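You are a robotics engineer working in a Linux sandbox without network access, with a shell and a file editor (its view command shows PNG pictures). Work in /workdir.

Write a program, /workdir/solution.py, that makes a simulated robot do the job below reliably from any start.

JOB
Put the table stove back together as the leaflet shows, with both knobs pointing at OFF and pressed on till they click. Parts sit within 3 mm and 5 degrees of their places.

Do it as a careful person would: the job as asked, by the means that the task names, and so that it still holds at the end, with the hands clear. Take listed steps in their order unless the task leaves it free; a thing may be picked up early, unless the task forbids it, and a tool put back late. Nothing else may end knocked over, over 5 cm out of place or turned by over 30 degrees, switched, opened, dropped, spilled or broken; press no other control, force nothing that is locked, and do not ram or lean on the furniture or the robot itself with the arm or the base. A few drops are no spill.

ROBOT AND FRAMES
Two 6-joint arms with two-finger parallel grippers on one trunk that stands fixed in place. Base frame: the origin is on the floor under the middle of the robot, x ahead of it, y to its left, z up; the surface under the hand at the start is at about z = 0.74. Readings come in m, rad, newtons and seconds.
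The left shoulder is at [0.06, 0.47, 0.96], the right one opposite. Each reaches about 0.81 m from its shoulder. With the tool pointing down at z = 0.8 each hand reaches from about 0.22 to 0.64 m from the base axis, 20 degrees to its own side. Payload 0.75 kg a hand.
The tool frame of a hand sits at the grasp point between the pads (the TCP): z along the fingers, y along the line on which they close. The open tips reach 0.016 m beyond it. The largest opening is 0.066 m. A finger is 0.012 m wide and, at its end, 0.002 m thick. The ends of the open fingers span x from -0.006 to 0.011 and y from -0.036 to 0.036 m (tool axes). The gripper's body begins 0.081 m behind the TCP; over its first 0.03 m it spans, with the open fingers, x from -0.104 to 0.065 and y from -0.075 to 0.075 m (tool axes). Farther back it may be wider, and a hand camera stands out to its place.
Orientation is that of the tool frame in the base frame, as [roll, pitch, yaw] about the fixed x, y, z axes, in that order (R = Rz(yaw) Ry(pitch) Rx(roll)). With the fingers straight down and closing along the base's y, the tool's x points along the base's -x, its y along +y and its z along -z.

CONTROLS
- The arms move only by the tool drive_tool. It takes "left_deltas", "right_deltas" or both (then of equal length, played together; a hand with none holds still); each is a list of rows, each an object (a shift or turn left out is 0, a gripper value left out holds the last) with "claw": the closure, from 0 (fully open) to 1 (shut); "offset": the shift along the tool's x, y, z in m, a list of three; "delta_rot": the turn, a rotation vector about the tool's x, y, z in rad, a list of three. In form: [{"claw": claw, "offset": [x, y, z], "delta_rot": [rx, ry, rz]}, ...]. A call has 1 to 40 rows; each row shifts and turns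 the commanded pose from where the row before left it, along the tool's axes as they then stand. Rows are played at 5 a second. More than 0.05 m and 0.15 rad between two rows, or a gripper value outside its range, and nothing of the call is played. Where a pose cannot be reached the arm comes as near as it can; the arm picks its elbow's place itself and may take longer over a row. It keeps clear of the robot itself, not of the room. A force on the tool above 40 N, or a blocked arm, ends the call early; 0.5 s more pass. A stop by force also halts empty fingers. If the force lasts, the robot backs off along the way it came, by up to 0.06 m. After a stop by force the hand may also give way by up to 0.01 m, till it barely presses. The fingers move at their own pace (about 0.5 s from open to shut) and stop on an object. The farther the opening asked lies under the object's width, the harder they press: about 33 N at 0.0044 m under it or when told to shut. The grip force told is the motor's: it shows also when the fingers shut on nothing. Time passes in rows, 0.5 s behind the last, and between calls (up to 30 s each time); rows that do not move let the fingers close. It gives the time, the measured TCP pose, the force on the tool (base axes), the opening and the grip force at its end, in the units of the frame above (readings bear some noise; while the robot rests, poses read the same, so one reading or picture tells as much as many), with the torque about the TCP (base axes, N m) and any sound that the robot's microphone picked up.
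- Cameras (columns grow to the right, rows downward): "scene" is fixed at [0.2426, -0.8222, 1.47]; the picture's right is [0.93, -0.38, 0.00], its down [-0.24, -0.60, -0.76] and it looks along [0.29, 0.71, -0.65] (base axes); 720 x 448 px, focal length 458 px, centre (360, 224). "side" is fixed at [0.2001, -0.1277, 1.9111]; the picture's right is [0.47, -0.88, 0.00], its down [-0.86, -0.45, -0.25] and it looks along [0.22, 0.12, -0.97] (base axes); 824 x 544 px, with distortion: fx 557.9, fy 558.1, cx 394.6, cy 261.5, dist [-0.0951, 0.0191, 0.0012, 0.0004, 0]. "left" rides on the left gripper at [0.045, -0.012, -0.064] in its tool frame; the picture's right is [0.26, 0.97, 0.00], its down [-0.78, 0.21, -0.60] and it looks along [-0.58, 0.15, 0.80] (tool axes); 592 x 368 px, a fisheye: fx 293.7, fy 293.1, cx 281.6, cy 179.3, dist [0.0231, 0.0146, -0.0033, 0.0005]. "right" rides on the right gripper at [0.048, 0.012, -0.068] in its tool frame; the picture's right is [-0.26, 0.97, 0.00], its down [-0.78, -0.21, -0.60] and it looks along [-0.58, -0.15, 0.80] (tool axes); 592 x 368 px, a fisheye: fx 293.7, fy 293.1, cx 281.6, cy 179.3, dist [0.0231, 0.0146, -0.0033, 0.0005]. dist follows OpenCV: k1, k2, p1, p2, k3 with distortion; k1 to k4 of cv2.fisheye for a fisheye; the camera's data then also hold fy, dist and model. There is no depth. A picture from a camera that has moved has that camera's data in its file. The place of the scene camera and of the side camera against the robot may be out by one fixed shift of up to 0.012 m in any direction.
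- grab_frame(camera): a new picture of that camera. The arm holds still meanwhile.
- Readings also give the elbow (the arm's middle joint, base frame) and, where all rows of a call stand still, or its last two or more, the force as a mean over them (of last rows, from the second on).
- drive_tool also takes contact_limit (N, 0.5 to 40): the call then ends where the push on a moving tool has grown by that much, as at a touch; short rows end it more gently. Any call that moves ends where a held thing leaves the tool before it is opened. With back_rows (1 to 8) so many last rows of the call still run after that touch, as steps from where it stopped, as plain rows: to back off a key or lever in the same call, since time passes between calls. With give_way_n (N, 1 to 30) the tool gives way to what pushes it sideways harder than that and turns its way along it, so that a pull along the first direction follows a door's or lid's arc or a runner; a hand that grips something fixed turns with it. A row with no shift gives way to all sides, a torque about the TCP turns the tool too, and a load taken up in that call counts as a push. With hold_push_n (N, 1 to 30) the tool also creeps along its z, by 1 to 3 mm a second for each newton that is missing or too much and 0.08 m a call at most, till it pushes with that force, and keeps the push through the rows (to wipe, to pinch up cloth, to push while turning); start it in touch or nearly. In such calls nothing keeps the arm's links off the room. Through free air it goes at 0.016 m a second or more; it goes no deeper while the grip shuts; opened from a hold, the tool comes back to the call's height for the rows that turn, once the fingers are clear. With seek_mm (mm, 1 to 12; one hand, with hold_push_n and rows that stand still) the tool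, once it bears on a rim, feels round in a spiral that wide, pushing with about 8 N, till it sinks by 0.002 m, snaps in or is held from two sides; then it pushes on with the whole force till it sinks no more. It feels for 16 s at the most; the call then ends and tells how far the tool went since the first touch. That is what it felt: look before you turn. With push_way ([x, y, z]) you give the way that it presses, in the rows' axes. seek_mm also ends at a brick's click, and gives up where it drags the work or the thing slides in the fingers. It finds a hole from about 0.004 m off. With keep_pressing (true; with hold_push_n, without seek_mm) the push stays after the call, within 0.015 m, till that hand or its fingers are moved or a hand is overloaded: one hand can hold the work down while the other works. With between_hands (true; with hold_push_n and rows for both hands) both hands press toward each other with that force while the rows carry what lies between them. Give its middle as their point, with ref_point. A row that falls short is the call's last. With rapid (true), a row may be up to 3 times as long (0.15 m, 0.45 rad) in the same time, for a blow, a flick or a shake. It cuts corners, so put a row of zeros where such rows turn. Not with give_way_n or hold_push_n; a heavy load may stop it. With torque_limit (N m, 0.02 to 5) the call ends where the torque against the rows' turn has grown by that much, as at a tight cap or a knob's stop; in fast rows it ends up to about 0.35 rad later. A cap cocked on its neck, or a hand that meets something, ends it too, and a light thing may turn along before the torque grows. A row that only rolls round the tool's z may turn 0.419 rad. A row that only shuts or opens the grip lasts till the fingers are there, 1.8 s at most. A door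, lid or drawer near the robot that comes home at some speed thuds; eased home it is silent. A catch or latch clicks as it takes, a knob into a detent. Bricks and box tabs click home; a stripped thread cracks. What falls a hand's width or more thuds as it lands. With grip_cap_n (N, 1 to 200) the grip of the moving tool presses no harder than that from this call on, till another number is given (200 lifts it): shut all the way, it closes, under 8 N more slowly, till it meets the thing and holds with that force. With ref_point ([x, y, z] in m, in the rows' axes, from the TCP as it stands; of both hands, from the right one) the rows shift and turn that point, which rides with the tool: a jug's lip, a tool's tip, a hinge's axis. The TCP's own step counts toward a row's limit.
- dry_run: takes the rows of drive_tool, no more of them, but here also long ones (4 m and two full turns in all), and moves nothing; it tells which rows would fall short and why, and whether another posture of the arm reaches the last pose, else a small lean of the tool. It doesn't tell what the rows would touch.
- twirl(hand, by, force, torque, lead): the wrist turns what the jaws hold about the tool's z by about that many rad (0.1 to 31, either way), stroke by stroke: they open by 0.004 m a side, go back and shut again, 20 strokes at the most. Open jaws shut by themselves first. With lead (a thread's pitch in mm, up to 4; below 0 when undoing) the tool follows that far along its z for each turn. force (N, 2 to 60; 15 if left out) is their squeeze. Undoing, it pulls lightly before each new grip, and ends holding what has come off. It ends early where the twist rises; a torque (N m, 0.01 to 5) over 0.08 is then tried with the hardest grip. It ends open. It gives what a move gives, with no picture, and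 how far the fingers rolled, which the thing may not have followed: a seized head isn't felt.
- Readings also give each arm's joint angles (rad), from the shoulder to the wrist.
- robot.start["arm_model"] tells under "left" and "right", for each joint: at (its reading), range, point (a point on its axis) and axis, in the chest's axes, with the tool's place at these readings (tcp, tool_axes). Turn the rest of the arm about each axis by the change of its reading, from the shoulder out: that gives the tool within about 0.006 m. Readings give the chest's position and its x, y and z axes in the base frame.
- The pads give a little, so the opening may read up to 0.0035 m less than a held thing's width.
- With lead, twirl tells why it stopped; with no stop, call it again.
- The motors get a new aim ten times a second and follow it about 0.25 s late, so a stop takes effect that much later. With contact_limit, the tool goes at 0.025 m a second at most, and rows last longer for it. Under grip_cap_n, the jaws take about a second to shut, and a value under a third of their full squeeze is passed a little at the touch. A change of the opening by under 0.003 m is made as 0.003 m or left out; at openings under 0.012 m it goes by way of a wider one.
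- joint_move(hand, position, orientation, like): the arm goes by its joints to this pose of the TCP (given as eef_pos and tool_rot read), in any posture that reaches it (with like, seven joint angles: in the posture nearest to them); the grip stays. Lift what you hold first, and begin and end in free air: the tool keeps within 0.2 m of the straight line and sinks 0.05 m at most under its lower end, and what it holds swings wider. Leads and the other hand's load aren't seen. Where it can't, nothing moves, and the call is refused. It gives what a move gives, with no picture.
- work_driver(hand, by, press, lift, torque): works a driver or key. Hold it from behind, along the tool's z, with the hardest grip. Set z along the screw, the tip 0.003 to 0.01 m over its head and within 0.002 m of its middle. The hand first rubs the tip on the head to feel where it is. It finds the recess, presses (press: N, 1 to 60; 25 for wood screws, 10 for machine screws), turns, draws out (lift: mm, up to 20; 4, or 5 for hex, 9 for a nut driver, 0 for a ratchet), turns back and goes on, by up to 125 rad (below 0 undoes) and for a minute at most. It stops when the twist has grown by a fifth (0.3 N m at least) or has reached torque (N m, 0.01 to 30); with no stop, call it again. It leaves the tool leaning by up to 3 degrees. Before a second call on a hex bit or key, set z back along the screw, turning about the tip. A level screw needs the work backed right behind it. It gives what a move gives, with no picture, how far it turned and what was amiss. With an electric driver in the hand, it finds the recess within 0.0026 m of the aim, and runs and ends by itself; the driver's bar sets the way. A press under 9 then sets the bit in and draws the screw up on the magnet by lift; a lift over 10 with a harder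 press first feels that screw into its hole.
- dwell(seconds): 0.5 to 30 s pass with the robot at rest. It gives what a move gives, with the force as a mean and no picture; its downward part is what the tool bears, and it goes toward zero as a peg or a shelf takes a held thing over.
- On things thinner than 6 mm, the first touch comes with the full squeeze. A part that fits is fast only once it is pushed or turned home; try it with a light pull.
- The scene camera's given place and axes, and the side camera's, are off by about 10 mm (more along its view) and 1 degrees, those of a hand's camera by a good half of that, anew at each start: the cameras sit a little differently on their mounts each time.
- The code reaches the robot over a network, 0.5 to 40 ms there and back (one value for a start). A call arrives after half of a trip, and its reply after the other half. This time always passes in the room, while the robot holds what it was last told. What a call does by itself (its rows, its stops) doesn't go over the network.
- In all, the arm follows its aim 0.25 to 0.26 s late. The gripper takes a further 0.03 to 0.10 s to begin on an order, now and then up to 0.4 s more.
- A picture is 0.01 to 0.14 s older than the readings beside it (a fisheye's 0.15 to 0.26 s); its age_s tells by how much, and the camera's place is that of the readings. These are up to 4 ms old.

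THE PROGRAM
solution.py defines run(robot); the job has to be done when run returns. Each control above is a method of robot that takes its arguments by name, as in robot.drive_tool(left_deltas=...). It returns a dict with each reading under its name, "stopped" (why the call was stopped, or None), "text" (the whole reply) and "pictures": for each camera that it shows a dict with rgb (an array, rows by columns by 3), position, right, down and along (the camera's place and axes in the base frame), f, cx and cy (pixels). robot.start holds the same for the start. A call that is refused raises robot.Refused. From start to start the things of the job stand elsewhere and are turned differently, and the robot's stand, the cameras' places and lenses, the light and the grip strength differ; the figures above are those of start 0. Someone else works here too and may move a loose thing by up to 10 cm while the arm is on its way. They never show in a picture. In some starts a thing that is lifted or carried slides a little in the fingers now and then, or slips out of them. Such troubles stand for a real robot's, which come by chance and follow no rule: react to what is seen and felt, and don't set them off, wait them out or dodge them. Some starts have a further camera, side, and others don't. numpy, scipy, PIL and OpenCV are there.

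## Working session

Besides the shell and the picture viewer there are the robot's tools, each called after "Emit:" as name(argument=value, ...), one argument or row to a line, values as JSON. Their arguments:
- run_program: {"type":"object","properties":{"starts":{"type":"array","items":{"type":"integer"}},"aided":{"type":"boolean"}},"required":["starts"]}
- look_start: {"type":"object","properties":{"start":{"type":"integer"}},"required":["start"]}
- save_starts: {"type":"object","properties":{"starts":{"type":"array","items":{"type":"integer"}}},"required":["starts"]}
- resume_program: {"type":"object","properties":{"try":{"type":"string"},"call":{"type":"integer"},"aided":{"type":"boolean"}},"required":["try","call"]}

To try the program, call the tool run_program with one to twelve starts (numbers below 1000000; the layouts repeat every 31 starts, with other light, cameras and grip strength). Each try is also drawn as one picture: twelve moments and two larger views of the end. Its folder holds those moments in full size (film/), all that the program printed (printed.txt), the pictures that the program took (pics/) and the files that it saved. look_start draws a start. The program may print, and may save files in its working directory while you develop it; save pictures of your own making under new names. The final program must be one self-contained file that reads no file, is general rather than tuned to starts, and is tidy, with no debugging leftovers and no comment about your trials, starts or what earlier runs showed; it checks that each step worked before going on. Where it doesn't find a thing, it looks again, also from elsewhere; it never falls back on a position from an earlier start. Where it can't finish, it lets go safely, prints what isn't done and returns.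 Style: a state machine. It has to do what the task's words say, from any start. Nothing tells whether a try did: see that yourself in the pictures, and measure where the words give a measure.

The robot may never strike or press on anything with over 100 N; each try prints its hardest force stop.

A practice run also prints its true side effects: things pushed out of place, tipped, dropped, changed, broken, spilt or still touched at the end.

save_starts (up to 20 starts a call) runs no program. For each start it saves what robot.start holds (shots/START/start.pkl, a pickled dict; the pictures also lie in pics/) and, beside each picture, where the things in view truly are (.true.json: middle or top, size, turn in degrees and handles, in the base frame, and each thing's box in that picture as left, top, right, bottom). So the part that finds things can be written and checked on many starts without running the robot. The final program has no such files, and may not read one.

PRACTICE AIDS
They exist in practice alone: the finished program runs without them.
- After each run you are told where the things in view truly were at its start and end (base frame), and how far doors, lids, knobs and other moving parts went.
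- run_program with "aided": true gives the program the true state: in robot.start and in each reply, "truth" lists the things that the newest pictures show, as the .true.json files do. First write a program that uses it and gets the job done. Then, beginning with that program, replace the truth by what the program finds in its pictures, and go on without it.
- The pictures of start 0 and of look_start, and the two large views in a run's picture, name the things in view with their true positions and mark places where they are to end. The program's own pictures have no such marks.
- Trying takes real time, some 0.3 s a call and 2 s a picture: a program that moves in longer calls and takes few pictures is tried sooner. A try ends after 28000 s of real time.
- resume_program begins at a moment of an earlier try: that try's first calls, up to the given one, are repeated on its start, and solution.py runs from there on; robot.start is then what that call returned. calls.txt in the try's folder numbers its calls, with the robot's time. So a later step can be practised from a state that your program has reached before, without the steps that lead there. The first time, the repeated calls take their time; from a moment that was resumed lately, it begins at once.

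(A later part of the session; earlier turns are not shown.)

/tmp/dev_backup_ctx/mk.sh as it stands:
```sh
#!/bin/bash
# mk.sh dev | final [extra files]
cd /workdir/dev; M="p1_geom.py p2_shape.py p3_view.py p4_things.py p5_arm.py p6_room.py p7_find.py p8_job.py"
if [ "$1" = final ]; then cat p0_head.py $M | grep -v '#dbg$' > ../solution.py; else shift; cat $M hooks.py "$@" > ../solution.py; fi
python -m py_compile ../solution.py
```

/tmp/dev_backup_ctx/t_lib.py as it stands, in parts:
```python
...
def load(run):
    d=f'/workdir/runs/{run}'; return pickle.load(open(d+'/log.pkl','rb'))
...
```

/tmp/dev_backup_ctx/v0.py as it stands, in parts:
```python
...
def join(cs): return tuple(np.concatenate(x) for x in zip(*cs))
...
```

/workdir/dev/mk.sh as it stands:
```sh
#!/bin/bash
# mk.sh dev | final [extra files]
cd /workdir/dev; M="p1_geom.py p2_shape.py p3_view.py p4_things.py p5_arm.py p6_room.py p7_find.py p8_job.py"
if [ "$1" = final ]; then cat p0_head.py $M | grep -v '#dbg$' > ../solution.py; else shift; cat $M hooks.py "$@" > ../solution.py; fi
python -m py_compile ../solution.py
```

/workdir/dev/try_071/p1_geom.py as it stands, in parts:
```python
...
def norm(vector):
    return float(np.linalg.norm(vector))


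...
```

Emit:
run_program(
  starts=[1,4,7,9,12,15,18,24],
  aided=true,
)

```text
start 1: the program ran to its end; ended at 1428 s after 848 calls; force stops 0; side effects: none; picture: runs/082_start1/film.png
truly, at the start (base frame, m): table stove middle [0.56, 0.0, 0.782], turned -90.0 degrees; drip bowl middle [0.364, 0.4, 0.757], turned -98.0 degrees; pan support middle [0.641, 0.361, 0.767], turned 2.0 degrees; small burner middle [0.325, 0.242, 0.76], turned 127.0 degrees; small burner cap middle [0.348, 0.137, 0.755], turned -19.0 degrees; drip bowl middle [0.41, -0.365, 0.757], turned -90.0 degrees; pan support middle [0.642, -0.352, 0.767], turned -91.0 degrees; large burner middle [0.391, -0.234, 0.763], turned -135.0 degrees; large burner cap middle [0.371, -0.086, 0.755], turned -89.0 degrees; stove knob middle [0.368, 0.035, 0.762], turned -124.0 degrees; stove knob middle [0.37, -0.027, 0.762], turned -54.0 degrees; narrow white board middle [0.369, 0.004, 0.744], turned -89.0 degrees; long grey board middle [0.51, -0.365, 0.744], turned -90.0 degrees; long white board middle [0.508, 0.381, 0.744], turned -88.0 degrees
truly, at the end (base frame, m): table stove middle [0.562, -0.001, 0.782], turned -90.0 degrees; drip bowl middle [0.588, 0.123, 0.8], turned -4.0 degrees; pan support middle [0.641, 0.361, 0.767], turned 2.0 degrees; small burner middle [0.589, 0.121, 0.805], turned -67.0 degrees; small burner cap middle [0.589, 0.121, 0.826], turned 165.0 degrees; drip bowl middle [0.586, -0.122, 0.8], turned -130.0 degrees; pan support middle [0.642, -0.352, 0.767], turned -91.0 degrees; large burner middle [0.587, -0.123, 0.805], turned -6.0 degrees; large burner cap middle [0.587, -0.124, 0.826], turned -118.0 degrees; stove knob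 middle [0.368, 0.035, 0.762], turned -124.0 degrees; stove knob middle [0.37, -0.027, 0.762], turned -54.0 degrees; long grey board middle [0.51, -0.365, 0.744], turned -90.0 degrees; narrow white board middle [0.369, 0.004, 0.744], turned -89.0 degrees; stove leaflet middle [0.838, 0.034, 0.873], turned -93.0 degrees; white cake box right front ear middle [0.411, 0.65, 0.741], turned to -0.0 degrees (shut 90.0, open 0.0); long white board middle [0.509, 0.382, 0.744], turned -88.0 degrees
truly, parts that move: white cake box right side turns from 90 (shut) to 0 (open) degrees: -0 at the start, -0 to -0 on the way, -0 at the end; white cake box right front ear turns from 90 (shut) to 0 (open) degrees: -0 at the start, -0 to -0 on the way, -0 at the end; white cake box inner wall turns from 90 (shut) to 0 (open) degrees: -0 at the start, -0 to -0 on the way, -0 at the end; white cake box right back ear turns from 90 (shut) to 0 (open) degrees: 0 at the start, 0 to 0 on the way, 0 at the end; white cake box front wall turns from 90 (shut) to 0 (open) degrees: -0 at the start, -0 to -0 on the way, -0 at the end
lost []

start 4: the program ran to its end; ended at 1140 s after 682 calls; force stops 0; side effects: none; picture: runs/082_start4/film.png
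truly, at the start (base frame, m): table stove middle [0.551, -0.085, 0.782], turned -90.0 degrees; drip bowl middle [0.341, 0.307, 0.757], turned -174.0 degrees; pan support middle [0.627, 0.313, 0.767], turned 28.0 degrees; small burner middle [0.359, 0.109, 0.768], turned 71.0 degrees; small burner cap middle [0.365, -0.01, 0.755], turned -90.0 degrees; drip bowl middle [0.443, -0.479, 0.757], turned -85.0 degrees; pan support middle [0.631, -0.461, 0.767], turned -40.0 degrees; large burner middle [0.361, -0.284, 0.768], turned 85.0 degrees; large burner cap middle [0.365, -0.19, 0.755], turned -90.0 degrees; stove knob middle [0.365, -0.069, 0.762], turned -125.0 degrees; stove knob middle [0.365, -0.131, 0.762], turned -55.0 degrees; narrow white board middle [0.365, -0.1, 0.744], turned -90.0 degrees; long white board middle [0.489, 0.28, 0.744], turned -90.0 degrees; long grey board middle [0.543, -0.469, 0.744], turned -85.0 degrees
truly, at the end (base frame, m): table stove middle [0.551, -0.085, 0.782], turned -90.0 degrees; drip bowl middle [0.576, 0.036, 0.8], turned -46.0 degrees; pan support middle [0.627, 0.313, 0.767], turned 28.0 degrees; small burner middle [0.578, 0.036, 0.805], turned 9.0 degrees; small burner cap middle [0.578, 0.036, 0.826], turned -113.0 degrees; drip bowl middle [0.575, -0.206, 0.8], turned -145.0 degrees; pan support middle [0.631, -0.461, 0.767], turned -40.0 degrees; large burner middle [0.576, -0.207, 0.805], turned 44.0 degrees; large burner cap middle [0.576, -0.207, 0.826], turned 93.0 degrees; stove knob middle [0.364, -0.069, 0.762], turned -125.0 degrees; stove knob middle [0.364, -0.131, 0.762], turned -55.0 degrees; narrow white board middle [0.364, -0.1, 0.744], turned -90.0 degrees; stove leaflet middle [0.841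, -0.09, 0.873], turned -97.0 degrees; long grey board middle [0.543, -0.469, 0.744], turned -85.0 degrees; white cake box right front ear middle [0.411, 0.55, 0.741], turned to -0.0 degrees (shut 90.0, open 0.0); white cake box inner wall middle [0.358, 0.66, 0.741], turned to -0.0 degrees (shut 90.0, open 0.0)
truly, parts that move: white cake box right side turns from 90 (shut) to 0 (open) degrees: -0 at the start, -0 to -0 on the way, -0 at the end; white cake box right back ear turns from 90 (shut) to 0 (open) degrees: 0 at the start, 0 to 0 on the way, 0 at the end; white cake box right front ear turns from 90 (shut) to 0 (open) degrees: -0 at the start, -0 to -0 on the way, -0 at the end; white cake box inner wall turns from 90 (shut) to 0 (open) degrees: -0 at the start, -0 to -0 on the way, -0 at the end; white cake box wall top turns from 90 (shut) to 0 (open) degrees: -0 at the start, -0 to -0 on the way, -0 at the end; white cake box front wall turns from 90 (shut) to 0 (open) degrees: -0 at the start, -0 to -0 on the way, -0 at the end
lost []

start 7: the program ran to its end; ended at 1046 s after 635 calls; force stops 0; side effects: none; picture: runs/082_start7/film.png
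truly, at the start (base frame, m): table stove middle [0.56, 0.0, 0.782], turned -90.0 degrees; drip bowl middle [0.373, 0.369, 0.757], turned -53.0 degrees; pan support middle [0.653, 0.408, 0.766], turned -68.0 degrees; small burner middle [0.333, 0.182, 0.768], turned 83.0 degrees; small burner cap middle [0.341, 0.094, 0.755], turned -177.0 degrees; drip bowl middle [0.372, -0.435, 0.757], turned 6.0 degrees; pan support middle [0.598, -0.365, 0.767], turned -45.0 degrees; large burner middle [0.34, -0.206, 0.768], turned -3.0 degrees; large burner cap middle [0.418, -0.301, 0.755], turned -105.0 degrees; stove knob middle [0.365, 0.031, 0.762], turned -125.0 degrees; stove knob middle [0.365, -0.031, 0.762], turned -55.0 degrees; narrow white board middle [0.365, 0.0, 0.744], turned -90.0 degrees; long grey board middle [0.51, -0.365, 0.744], turned -90.0 degrees; long white board middle [0.501, 0.373, 0.744], turned -87.0 degrees
truly, at the end (base frame, m): table stove middle [0.56, 0.0, 0.782], turned -90.0 degrees; drip bowl middle [0.586, 0.121, 0.8], turned 44.0 degrees; pan support middle [0.653, 0.408, 0.766], turned -68.0 degrees; small burner middle [0.586, 0.122, 0.805], turned 155.0 degrees; small burner cap middle [0.585, 0.123, 0.826], turned 154.0 degrees; drip bowl middle [0.587, -0.122, 0.8], turned 94.0 degrees; pan support middle [0.598, -0.365, 0.767], turned -45.0 degrees; large burner middle [0.586, -0.122, 0.805], turned -135.0 degrees; large burner cap middle [0.585, -0.122, 0.826], turned -106.0 degrees; stove knob middle [0.365, 0.031, 0.762], turned -125.0 degrees; stove knob middle [0.365, -0.031, 0.762], turned -55.0 degrees; narrow white board middle [0.365, 0.0, 0.744], turned -90.0 degrees; long grey board middle [0.51, -0.365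, 0.744], turned -90.0 degrees; stove leaflet middle [0.841, 0.0, 0.873], turned -93.0 degrees; white cake box right front ear middle [0.411, 0.649, 0.741], turned to -0.0 degrees (shut 90.0, open 0.0); long white board middle [0.501, 0.373, 0.744], turned -87.0 degrees
truly, parts that move: white cake box right side turns from 90 (shut) to 0 (open) degrees: -0 at the start, -0 to -0 on the way, -0 at the end; white cake box right back ear turns from 90 (shut) to 0 (open) degrees: 0 at the start, 0 to 0 on the way, 0 at the end; white cake box right front ear turns from 90 (shut) to 0 (open) degrees: -0 at the start, -0 to -0 on the way, -0 at the end; white cake box inner wall turns from 90 (shut) to 0 (open) degrees: -0 at the start, -0 to -0 on the way, -0 at the end
lost []

start 9: the program ran to its end; ended at 849 s after 507 calls; force stops 0; side effects: none; picture: runs/082_start9/film.png
truly, at the start (base frame, m): table stove middle [0.559, 0.003, 0.782], turned -90.0 degrees; drip bowl middle [0.407, 0.428, 0.757], turned 33.0 degrees; pan support middle [0.652, 0.49, 0.765], turned -128.0 degrees; small burner middle [0.321, 0.239, 0.76], turned 153.0 degrees; small burner cap middle [0.341, 0.13, 0.755], turned -150.0 degrees; drip bowl middle [0.41, -0.365, 0.757], turned -90.0 degrees; pan support middle [0.598, -0.365, 0.767], turned -45.0 degrees; large burner middle [0.365, -0.238, 0.76], turned -74.0 degrees; large burner cap middle [0.352, -0.087, 0.755], turned -93.0 degrees; stove knob middle [0.36, 0.034, 0.762], turned -128.0 degrees; stove knob middle [0.356, -0.028, 0.762], turned -58.0 degrees; narrow white board middle [0.358, 0.003, 0.744], turned -93.0 degrees; long white board middle [0.533, 0.398, 0.744], turned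 -89.0 degrees
truly, at the end (base frame, m): table stove middle [0.559, 0.003, 0.782], turned -90.0 degrees; drip bowl middle [0.588, 0.125, 0.8], turned -95.0 degrees; pan support middle [0.652, 0.49, 0.765], turned -128.0 degrees; small burner middle [0.585, 0.125, 0.805], turned 15.0 degrees; small burner cap middle [0.586, 0.125, 0.826], turned -176.0 degrees; drip bowl middle [0.583, -0.119, 0.8], turned -155.0 degrees; pan support middle [0.598, -0.365, 0.767], turned -45.0 degrees; large burner middle [0.583, -0.119, 0.805], turned 165.0 degrees; large burner cap middle [0.583, -0.119, 0.826], turned -93.0 degrees; stove knob middle [0.36, 0.034, 0.762], turned -128.0 degrees; stove knob middle [0.356, -0.028, 0.762], turned -58.0 degrees; stove leaflet middle [0.835, -0.003, 0.873], turned -87.0 degrees; long grey board middle [0.51, -0.365, 0.744], turned -90.0 degrees; narrow white board middle [0.358, 0.003, 0.744], turned -93.0 degrees; white cake box right front ear middle [0.411, 0.649, 0.741], turned to -0.0 degrees (shut 90.0, open 0.0); long white board middle [0.533, 0.398, 0.744], turned -89.0 degrees
truly, parts that move: white cake box right side turns from 90 (shut) to 0 (open) degrees: -0 at the start, -0 to -0 on the way, -0 at the end; white cake box right back ear turns from 90 (shut) to 0 (open) degrees: 0 at the start, 0 to 0 on the way, 0 at the end; white cake box right front ear turns from 90 (shut) to 0 (open) degrees: -0 at the start, -0 to -0 on the way, -0 at the end; white cake box inner wall turns from 90 (shut) to 0 (open) degrees: -0 at the start, -0 to -0 on the way, -0 at the end; white cake box wall top turns from 90 (shut) to 0 (open) degrees: -0 at the start, -0 to -0 on the way, -0 at the end
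lost []

start 12: the program ran to its end; ended at 1120 s after 686 calls; force stops 0; side effects: none; picture: runs/082_start12/film.png
truly, at the start (base frame, m): table stove middle [0.56, 0.0, 0.782], turned -90.0 degrees; drip bowl middle [0.446, 0.376, 0.757], turned -88.0 degrees; pan support middle [0.704, 0.41, 0.766], turned 47.0 degrees; small burner middle [0.381, 0.194, 0.768], turned 92.0 degrees; small burner cap middle [0.376, 0.105, 0.755], turned 163.0 degrees; drip bowl middle [0.364, -0.346, 0.757], turned 106.0 degrees; pan support middle [0.598, -0.365, 0.767], turned -45.0 degrees; large burner middle [0.365, -0.2, 0.768], turned 22.0 degrees; large burner cap middle [0.365, -0.09, 0.755], turned -90.0 degrees; stove knob middle [0.365, 0.031, 0.762], turned -125.0 degrees; stove knob middle [0.365, -0.031, 0.762], turned -55.0 degrees; narrow white board middle [0.365, 0.0, 0.744], turned -90.0 degrees; long grey board middle [0.51, -0.365, 0.744], turned -90.0 degrees; long white board middle [0.546, 0.379, 0.744], turned -88.0 degrees
truly, at the end (base frame, m): table stove middle [0.56, 0.0, 0.782], turned -90.0 degrees; drip bowl middle [0.585, 0.122, 0.8], turned -105.0 degrees; pan support middle [0.704, 0.41, 0.766], turned 47.0 degrees; small burner middle [0.585, 0.122, 0.805], turned -133.0 degrees; small burner cap middle [0.585, 0.122, 0.826], turned -139.0 degrees; drip bowl middle [0.585, -0.121, 0.8], turned 8.0 degrees; pan support middle [0.598, -0.365, 0.767], turned -45.0 degrees; large burner middle [0.586, -0.122, 0.805], turned 13.0 degrees; large burner cap middle [0.586, -0.123, 0.826], turned 140.0 degrees; stove knob middle [0.365, 0.031, 0.762], turned -125.0 degrees; stove knob middle [0.365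, -0.031, 0.762], turned -55.0 degrees; long grey board middle [0.51, -0.365, 0.744], turned -90.0 degrees; narrow white board middle [0.365, 0.0, 0.744], turned -90.0 degrees; stove leaflet middle [0.841, 0.037, 0.873], turned -80.0 degrees; white cake box right front ear middle [0.411, 0.649, 0.741], turned to -0.0 degrees (shut 90.0, open 0.0); long white board middle [0.546, 0.379, 0.744], turned -88.0 degrees
truly, parts that move: white cake box right side turns from 90 (shut) to 0 (open) degrees: -0 at the start, -0 to -0 on the way, -0 at the end; white cake box right front ear turns from 90 (shut) to 0 (open) degrees: -0 at the start, -0 to -0 on the way, -0 at the end; white cake box inner wall turns from 90 (shut) to 0 (open) degrees: -0 at the start, -0 to -0 on the way, -0 at the end; white cake box right back ear turns from 90 (shut) to 0 (open) degrees: 0 at the start, 0 to 0 on the way, 0 at the end; white cake box wall top turns from 90 (shut) to 0 (open) degrees: -0 at the start, -0 to -0 on the way, -0 at the end
lost []

start 15: the program ran to its end; ended at 1133 s after 703 calls; force stops 0; side effects: none; picture: runs/082_start15/film.png
truly, at the start (base frame, m): table stove middle [0.61, 0.05, 0.782], turned -90.0 degrees; drip bowl middle [0.463, 0.431, 0.757], turned -81.0 degrees; pan support middle [0.648, 0.462, 0.767], turned -36.0 degrees; small burner middle [0.355, 0.292, 0.76], turned -160.0 degrees; small burner cap middle [0.414, 0.135, 0.755], turned -89.0 degrees; drip bowl middle [0.46, -0.315, 0.757], turned -90.0 degrees; pan support middle [0.648, -0.315, 0.767], turned -45.0 degrees; large burner middle [0.406, -0.141, 0.768], turned 119.0 degrees; large burner cap middle [0.417, -0.045, 0.755], turned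 -89.0 degrees; stove knob middle [0.415, 0.076, 0.762], turned -124.0 degrees; stove knob middle [0.416, 0.014, 0.762], turned -54.0 degrees; narrow white board middle [0.415, 0.045, 0.744], turned -89.0 degrees; long grey board middle [0.56, -0.315, 0.744], turned -90.0 degrees
truly, at the end (base frame, m): table stove middle [0.61, 0.05, 0.782], turned -90.0 degrees; drip bowl middle [0.636, 0.171, 0.8], turned -45.0 degrees; pan support middle [0.648, 0.462, 0.767], turned -36.0 degrees; small burner middle [0.636, 0.172, 0.805], turned -135.0 degrees; small burner cap middle [0.635, 0.173, 0.826], turned -125.0 degrees; drip bowl middle [0.637, -0.072, 0.8], turned -136.0 degrees; pan support middle [0.648, -0.315, 0.767], turned -45.0 degrees; large burner middle [0.636, -0.072, 0.805], turned 152.0 degrees; large burner cap middle [0.636, -0.071, 0.826], turned -29.0 degrees; stove knob middle [0.415, 0.076, 0.762], turned -124.0 degrees; stove knob middle [0.416, 0.014, 0.762], turned -54.0 degrees; long grey board middle [0.56, -0.315, 0.744], turned -90.0 degrees; narrow white board middle [0.415, 0.045, 0.744], turned -89.0 degrees; stove leaflet middle [0.88, 0.057, 0.873], turned -91.0 degrees; long white board middle [0.561, 0.448, 0.744], turned -81.0 degrees; white cake box right front ear middle [0.461, 0.7, 0.741], turned to -0.0 degrees (shut 90.0, open 0.0)
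truly, parts that move: white cake box right side turns from 90 (shut) to 0 (open) degrees: -0 at the start, -0 to -0 on the way, -0 at the end; white cake box right back ear turns from 90 (shut) to 0 (open) degrees: 0 at the start, 0 to 0 on the way, 0 at the end; white cake box right front ear turns from 90 (shut) to 0 (open) degrees: -0 at the start, -0 to -0 on the way, -0 at the end; white cake box inner wall turns from 90 (shut) to 0 (open) degrees: -0 at the start, -0 to -0 on the way, -0 at the end; white cake box wall top turns from 90 (shut) to 0 (open) degrees: -0 at the start, -0 to -0 on the way, -0 at the end; white cake box right lid wing turns from 90 (shut) to 0 (open) degrees: 0 at the start, 0 to 0 on the way, 0 at the end; white cake box front wall turns from 90 (shut) to 0 (open) degrees: -0 at the start, -0 to -0 on the way, -0 at the end
lost []

start 18: the program ran to its end; ended at 974 s after 593 calls; force stops 0; side effects: none; picture: runs/082_start18/film.png
truly, at the start (base frame, m): table stove middle [0.61, -0.05, 0.782], turned -90.0 degrees; drip bowl middle [0.442, 0.383, 0.757], turned 134.0 degrees; pan support middle [0.72, 0.423, 0.765], turned -84.0 degrees; small burner middle [0.378, 0.155, 0.768], turned 159.0 degrees; small burner cap middle [0.394, 0.046, 0.755], turned -91.0 degrees; drip bowl middle [0.416, -0.503, 0.757], turned -94.0 degrees; pan support middle [0.648, -0.415, 0.767], turned -45.0 degrees; large burner middle [0.39, -0.28, 0.76], turned 64.0 degrees; large burner cap middle [0.392, -0.134, 0.755], turned -91.0 degrees; stove knob middle [0.393, -0.013, 0.762], turned -126.0 degrees; stove knob middle [0.393, -0.075, 0.762], turned -56.0 degrees; narrow white board middle [0.393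, -0.044, 0.744], turned -91.0 degrees; long white board middle [0.575, 0.353, 0.744], turned -91.0 degrees
truly, at the end (base frame, m): table stove middle [0.609, -0.05, 0.782], turned -90.0 degrees; drip bowl middle [0.638, 0.071, 0.8], turned -6.0 degrees; pan support middle [0.72, 0.423, 0.765], turned -84.0 degrees; small burner middle [0.636, 0.071, 0.805], turned 107.0 degrees; small burner cap middle [0.636, 0.071, 0.826], turned -118.0 degrees; drip bowl middle [0.634, -0.171, 0.8], turned 164.0 degrees; pan support middle [0.648, -0.415, 0.767], turned -45.0 degrees; large burner middle [0.636, -0.172, 0.805], turned 136.0 degrees; large burner cap middle [0.635, -0.172, 0.826], turned -108.0 degrees; stove knob middle [0.393, -0.013, 0.762], turned -126.0 degrees; stove knob middle [0.393, -0.075, 0.762], turned -56.0 degrees; long grey board middle [0.56, -0.415, 0.744], turned -90.0 degrees; narrow white board middle [0.393, -0.044, 0.744], turned -91.0 degrees; stove leaflet middle [0.893, -0.019, 0.873], turned -91.0 degrees; white cake box right front ear middle [0.461, 0.599, 0.741], turned to -0.0 degrees (shut 90.0, open 0.0); white cake box inner wall middle [0.408, 0.71, 0.741], turned to -0.0 degrees (shut 90.0, open 0.0)
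truly, parts that move: white cake box right side turns from 90 (shut) to 0 (open) degrees: -0 at the start, -0 to -0 on the way, -0 at the end; white cake box right back ear turns from 90 (shut) to 0 (open) degrees: 0 at the start, 0 to 0 on the way, 0 at the end; white cake box right front ear turns from 90 (shut) to 0 (open) degrees: -0 at the start, -0 to -0 on the way, -0 at the end; white cake box inner wall turns from 90 (shut) to 0 (open) degrees: -0 at the start, -0 to -0 on the way, -0 at the end; white cake box wall top turns from 90 (shut) to 0 (open) degrees: -0 at the start, -0 to -0 on the way, -0 at the end; white cake box front wall turns from 90 (shut) to 0 (open) degrees: -0 at the start, -0 to -0 on the way, -0 at the end; white cake box right lid wing turns from 90 (shut) to 0 (open) degrees: 0 at the start, 0 to 0 on the way, 0 at the end
lost []

start 24: the program ran to its end; ended at 1117 s after 688 calls; force stops 0; side effects: none; picture: runs/082_start24/film.png
truly, at the start (base frame, m): table stove middle [0.51, -0.05, 0.782], turned -90.0 degrees; drip bowl middle [0.39, 0.338, 0.757], turned -85.0 degrees; pan support middle [0.618, 0.371, 0.767], turned -7.0 degrees; small burner middle [0.289, 0.146, 0.768], turned 53.0 degrees; small burner cap middle [0.315, 0.04, 0.755], turned -90.0 degrees; drip bowl middle [0.36, -0.415, 0.757], turned -90.0 degrees; pan support middle [0.548, -0.415, 0.767], turned -45.0 degrees; large burner middle [0.288, -0.247, 0.768], turned -14.0 degrees; large burner cap middle [0.315, -0.14, 0.755], turned -90.0 degrees; stove knob middle [0.315, -0.019, 0.762], turned -125.0 degrees; stove knob middle [0.315, -0.081, 0.762], turned -55.0 degrees; narrow white board middle [0.315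, -0.05, 0.744], turned -90.0 degrees; long grey board middle [0.46, -0.415, 0.744], turned -90.0 degrees; long white board middle [0.49, 0.346, 0.744], turned -85.0 degrees
truly, at the end (base frame, m): table stove middle [0.51, -0.05, 0.782], turned -90.0 degrees; drip bowl middle [0.538, 0.073, 0.8], turned 115.0 degrees; pan support middle [0.618, 0.371, 0.767], turned -7.0 degrees; small burner middle [0.536, 0.072, 0.805], turned -33.0 degrees; small burner cap middle [0.536, 0.072, 0.826], turned 147.0 degrees; drip bowl middle [0.537, -0.17, 0.8], turned -115.0 degrees; pan support middle [0.548, -0.415, 0.767], turned -45.0 degrees; large burner middle [0.536, -0.172, 0.805], turned 14.0 degrees; large burner cap middle [0.536, -0.172, 0.826], turned -172.0 degrees; stove knob middle [0.315, -0.019, 0.762], turned -125.0 degrees; stove knob middle [0.309, -0.073, 0.762], turned -39.0 degrees; stove leaflet middle [0.767, -0.015, 0.873], turned -86.0 degrees; narrow white board middle [0.315, -0.05, 0.744], turned -90.0 degrees; long grey board middle [0.46, -0.415, 0.744], turned -90.0 degrees; white cake box right front ear middle [0.361, 0.599, 0.741], turned to -0.0 degrees (shut 90.0, open 0.0); white cake box right side middle [0.468, 0.599, 0.741], turned to -0.0 degrees (shut 90.0, open 0.0)
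truly, parts that move: white cake box right side turns from 90 (shut) to 0 (open) degrees: -0 at the start, -0 to -0 on the way, -0 at the end; white cake box right front ear turns from 90 (shut) to 0 (open) degrees: -0 at the start, -0 to -0 on the way, -0 at the end; white cake box inner wall turns from 90 (shut) to 0 (open) degrees: -0 at the start, -0 to -0 on the way, -0 at the end; white cake box right back ear turns from 90 (shut) to 0 (open) degrees: 0 at the start, 0 to 0 on the way, 0 at the end
lost []
```

```bash
cd /workdir/dev; export OMP_NUM_THREADS=1; cat > t_bshift.py <<'E'
import pickle,glob,numpy as np,re,sys,math
for d in sorted(glob.glob(f'/workdir/runs/{sys.argv[1]}')):
    L=pickle.load(open(d+'/log.pkl','rb')); lines=L['lines']; st=None; last={}
    ev={}
    for l in lines:
        m=re.match(r'\s*\d+ p(\d+)\s+(DROP \w+ \w+ \w+|FELL.*|take .*|set_down .*|TROUBLE.*)',l)
        if m: ev.setdefault(int(m[1]),[]).append(m[2][:46])
    out=[]; prev={}
    for i,e in enumerate(L['pics']):
        T=e['truth'] or []
        for t in T:
            if t['name']=='table stove': st=t
        for t in T:
            if t['name']=='drip bowl' and st and abs(t['centre'][2]-0.8)<0.002:
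                a=(st['yaw']+90)*math.pi/180; R=np.array([[math.cos(a),math.sin(a)],[-math.sin(a),math.cos(a)]])
                c=R@(np.array(t['centre'][:2])-st['centre'][:2])*1000; s='L' if c[1]>0 else 'R'; o=c-[25.8,122*np.sign(c[1])]
                if s in last and np.linalg.norm(o-last[s])>0.9: out.append(f'   {s} p{prev[s]}-{i} {np.round(last[s],1)} -> {np.round(o,1)} |{np.linalg.norm(o):.1f}| '+str([x for k in range(prev[s],i+1) for x in ev.get(k,[]) if "test" not in x][-3:]))
                last[s]=o; prev[s]=i
    print(d.split('/')[-1],{k:round(float(np.linalg.norm(v)),1) for k,v in last.items()}); print('\n'.join(out))
E
python t_bshift.py '082_*' | cut -c1-210
```

```text
082_start1 {'L': 2.0, 'R': 2.1}
   R p36-37 [0.2 2. ] -> [-0.8  2. ] |2.2| ['take left small burner']
   L p44-45 [ 1.2 -2. ] -> [0.2 2. ] |2.0| ['take left small burner']
   R p75-76 [-0.8  2. ] -> [-1.8  1. ] |2.1| ['DROP right large burner', 'FELL [([-7.0, -129.0, 9.0], 67)]']
082_start12 {'L': 0.8, 'R': 1.3}
   L p65-66 [-0.8 -1. ] -> [-0.8  0. ] |0.8| ['take left small cap']
082_start15 {'L': 1.0, 'R': 1.2}
   L p40-41 [ 1.2 -1. ] -> [ 0.2 -1. ] |1.0| ['DROP left small burner', 'FELL [([-5.0, 114.0, 6.0], 80)]']
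082_start18 {'L': 3.4, 'R': 1.3}
   L p52-53 [ 2.2 -1. ] -> [ 3.2 -1. ] |3.4| ['set_down right large burner']
   R p70-71 [1.2 1. ] -> [-0.8  1. ] |1.3| ['take right large cap', 'DROP right large cap', 'FELL [([-18.0, -111.0, 12.0], 20)]']
082_start24 {'L': 2.4, 'R': 2.3}

082_start4 {'L': 1.3, 'R': 2.1}
   L p50-51 [ 0.2 -2. ] -> [-0.8 -1. ] |1.3| ['take left small cap', 'DROP left small cap', 'FELL [([-4.0, 106.0, 4.0], 53)]']
   R p89-90 [-0.8  2. ] -> [-1.8  1. ] |2.1| ['take right large cap']
082_start7 {'L': 1.0, 'R': 1.2}

082_start9 {'L': 3.2, 'R': 1.8}
   R p47-48 [-0.8  0. ] -> [-1.8  0. ] |1.8| ['DROP right large burner', 'FELL [([-13.0, -135.0, 12.0], 46)]']
```

```bash
cd /workdir/dev; ./mk.sh final; grep -nE 'note\(|keep\(|dbg' ../solution.py | head; awk 'length>120' ../solution.py | wc -l; wc -l ../solution.py; python -m pyflakes ../solution.py 2>&1 | head; mkdir -p try_083; cp ../solution.py p*.py try_083/; diff good_075/solution.py ../solution.py
```

```text
0
1928 ../solution.py
python3.13: No module named pyflakes
1311c1311,1313
<     """The best fit of a leaning part: a cap anywhere near the point, a wide part at the stove's side next to it."""
---
>     """The best fit of a leaning part: a cap anywhere near the point, a wide part at the stove's side next to it.
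> 
>     A bowl may be perched there, above the table, on the stove's edge and a pan support."""
1313c1315
<         headings, tilts, reach = np.arange(0, 360, 30) * DEG, np.array([15, 45, 60, 75]) * DEG, 0.1
---
>         headings, tilts, reach, step = range(0, 360, 30), (15, 45, 60, 75), 0.1, 0.004
1316,1321c1318,1325
<         point = apply(stove, [x, math.copysign(0.27, y), 0])
<         headings = yaw_of(stove) + np.concatenate([way * DEG + span(45 * DEG, 15 * DEG) for way in (-90, 90)])
<         tilts, reach = np.arange(15, 56, 5) * DEG, 0.04
<     guesses = kind.postures(ground(stove, point), list(itertools.product(headings, tilts)))
<     guesses = [guess for guess in guesses if max(view.faces(guess) for view in views) > 0.3]
<     return closer_fit(views, kind, stove, best_fit(views, kind.shape, guesses, reach, 0.004, turn=0.15).place)
---
>         point = apply(stove, [x, math.copysign(0.295, y), 0])
>         headings, tilts, reach, step = range(0, 360, 15), range(15, 56, 8), 0.066, 0.006
>     slants = [(yaw_of(stove) + heading * DEG, tilt * DEG) for heading in headings for tilt in tilts]
>     guesses = [guess for guess in kind.postures(ground(stove, point), slants)
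>                if max(view.faces(guess) for view in views) > 0.3]
>     first = best_fit(views, kind.shape, guesses, reach, step, (0, 0.012, 0.024) if kind is BOWL else (0,), turn=0.15)
>     found = closer_fit(views, kind, stove, first.place)
>     return found if kind.family == 'cap' or found.met * found.quality > 100 else Fit(found.place)
1325c1329
<     """The best fit of a cap that lies in a bowl beside the burner, by the edges that it shows either way up.
---
>     """The best fit of a cap that lies in a bowl or leans on the burner, by the edges that it shows either way up.
1331c1335,1336
<         guesses += kind.postures(floor - (kind.radius + 0.017) * rot_z(heading)[:, 0], [(heading, 16 * DEG)])
---
>         spot = floor - (kind.radius + 0.017) * rot_z(heading)[:, 0]
>         guesses += kind.postures(spot, [(heading, 16 * DEG), (heading + math.pi, 50 * DEG)])
1641c1646
<         """Brings a hand before the part and looks at it from there, till plan and picture agree."""
---
>         """Brings a hand before the part and looks at it from there: till plan and picture agree, or three times."""
1645c1650
<         for _ in range(4):
---
>         for looks in range(4):
1655a1661,1662
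>             if looks == 3:
>                 return self.take
1802c1809
<         """Presses on the raised side of a bowl that is wedged in its well, and slides it home."""
---
>         """Presses the raised side of a wedged bowl down and outward, which frees its low edge, and slides it home."""
1805c1812,1813
<         flange = 0.070 * unit((part.place - seat)[:3, 3] * [1, 1, 0]) + BOWL.height * UP
---
>         outward = unit((part.place - seat)[:3, 3] * [1, 1, 0])
>         flange = 0.069 * outward + BOWL.height * UP
1814c1822,1823
<         self.glide(arm, shifted(start, -0.005 * UP), 0.002)
---
>         self.glide(arm, shifted(start, -0.003 * UP), 0.002)
>         self.glide(arm, shifted(start, 0.004 * outward - 0.01 * UP), 0.002)
```

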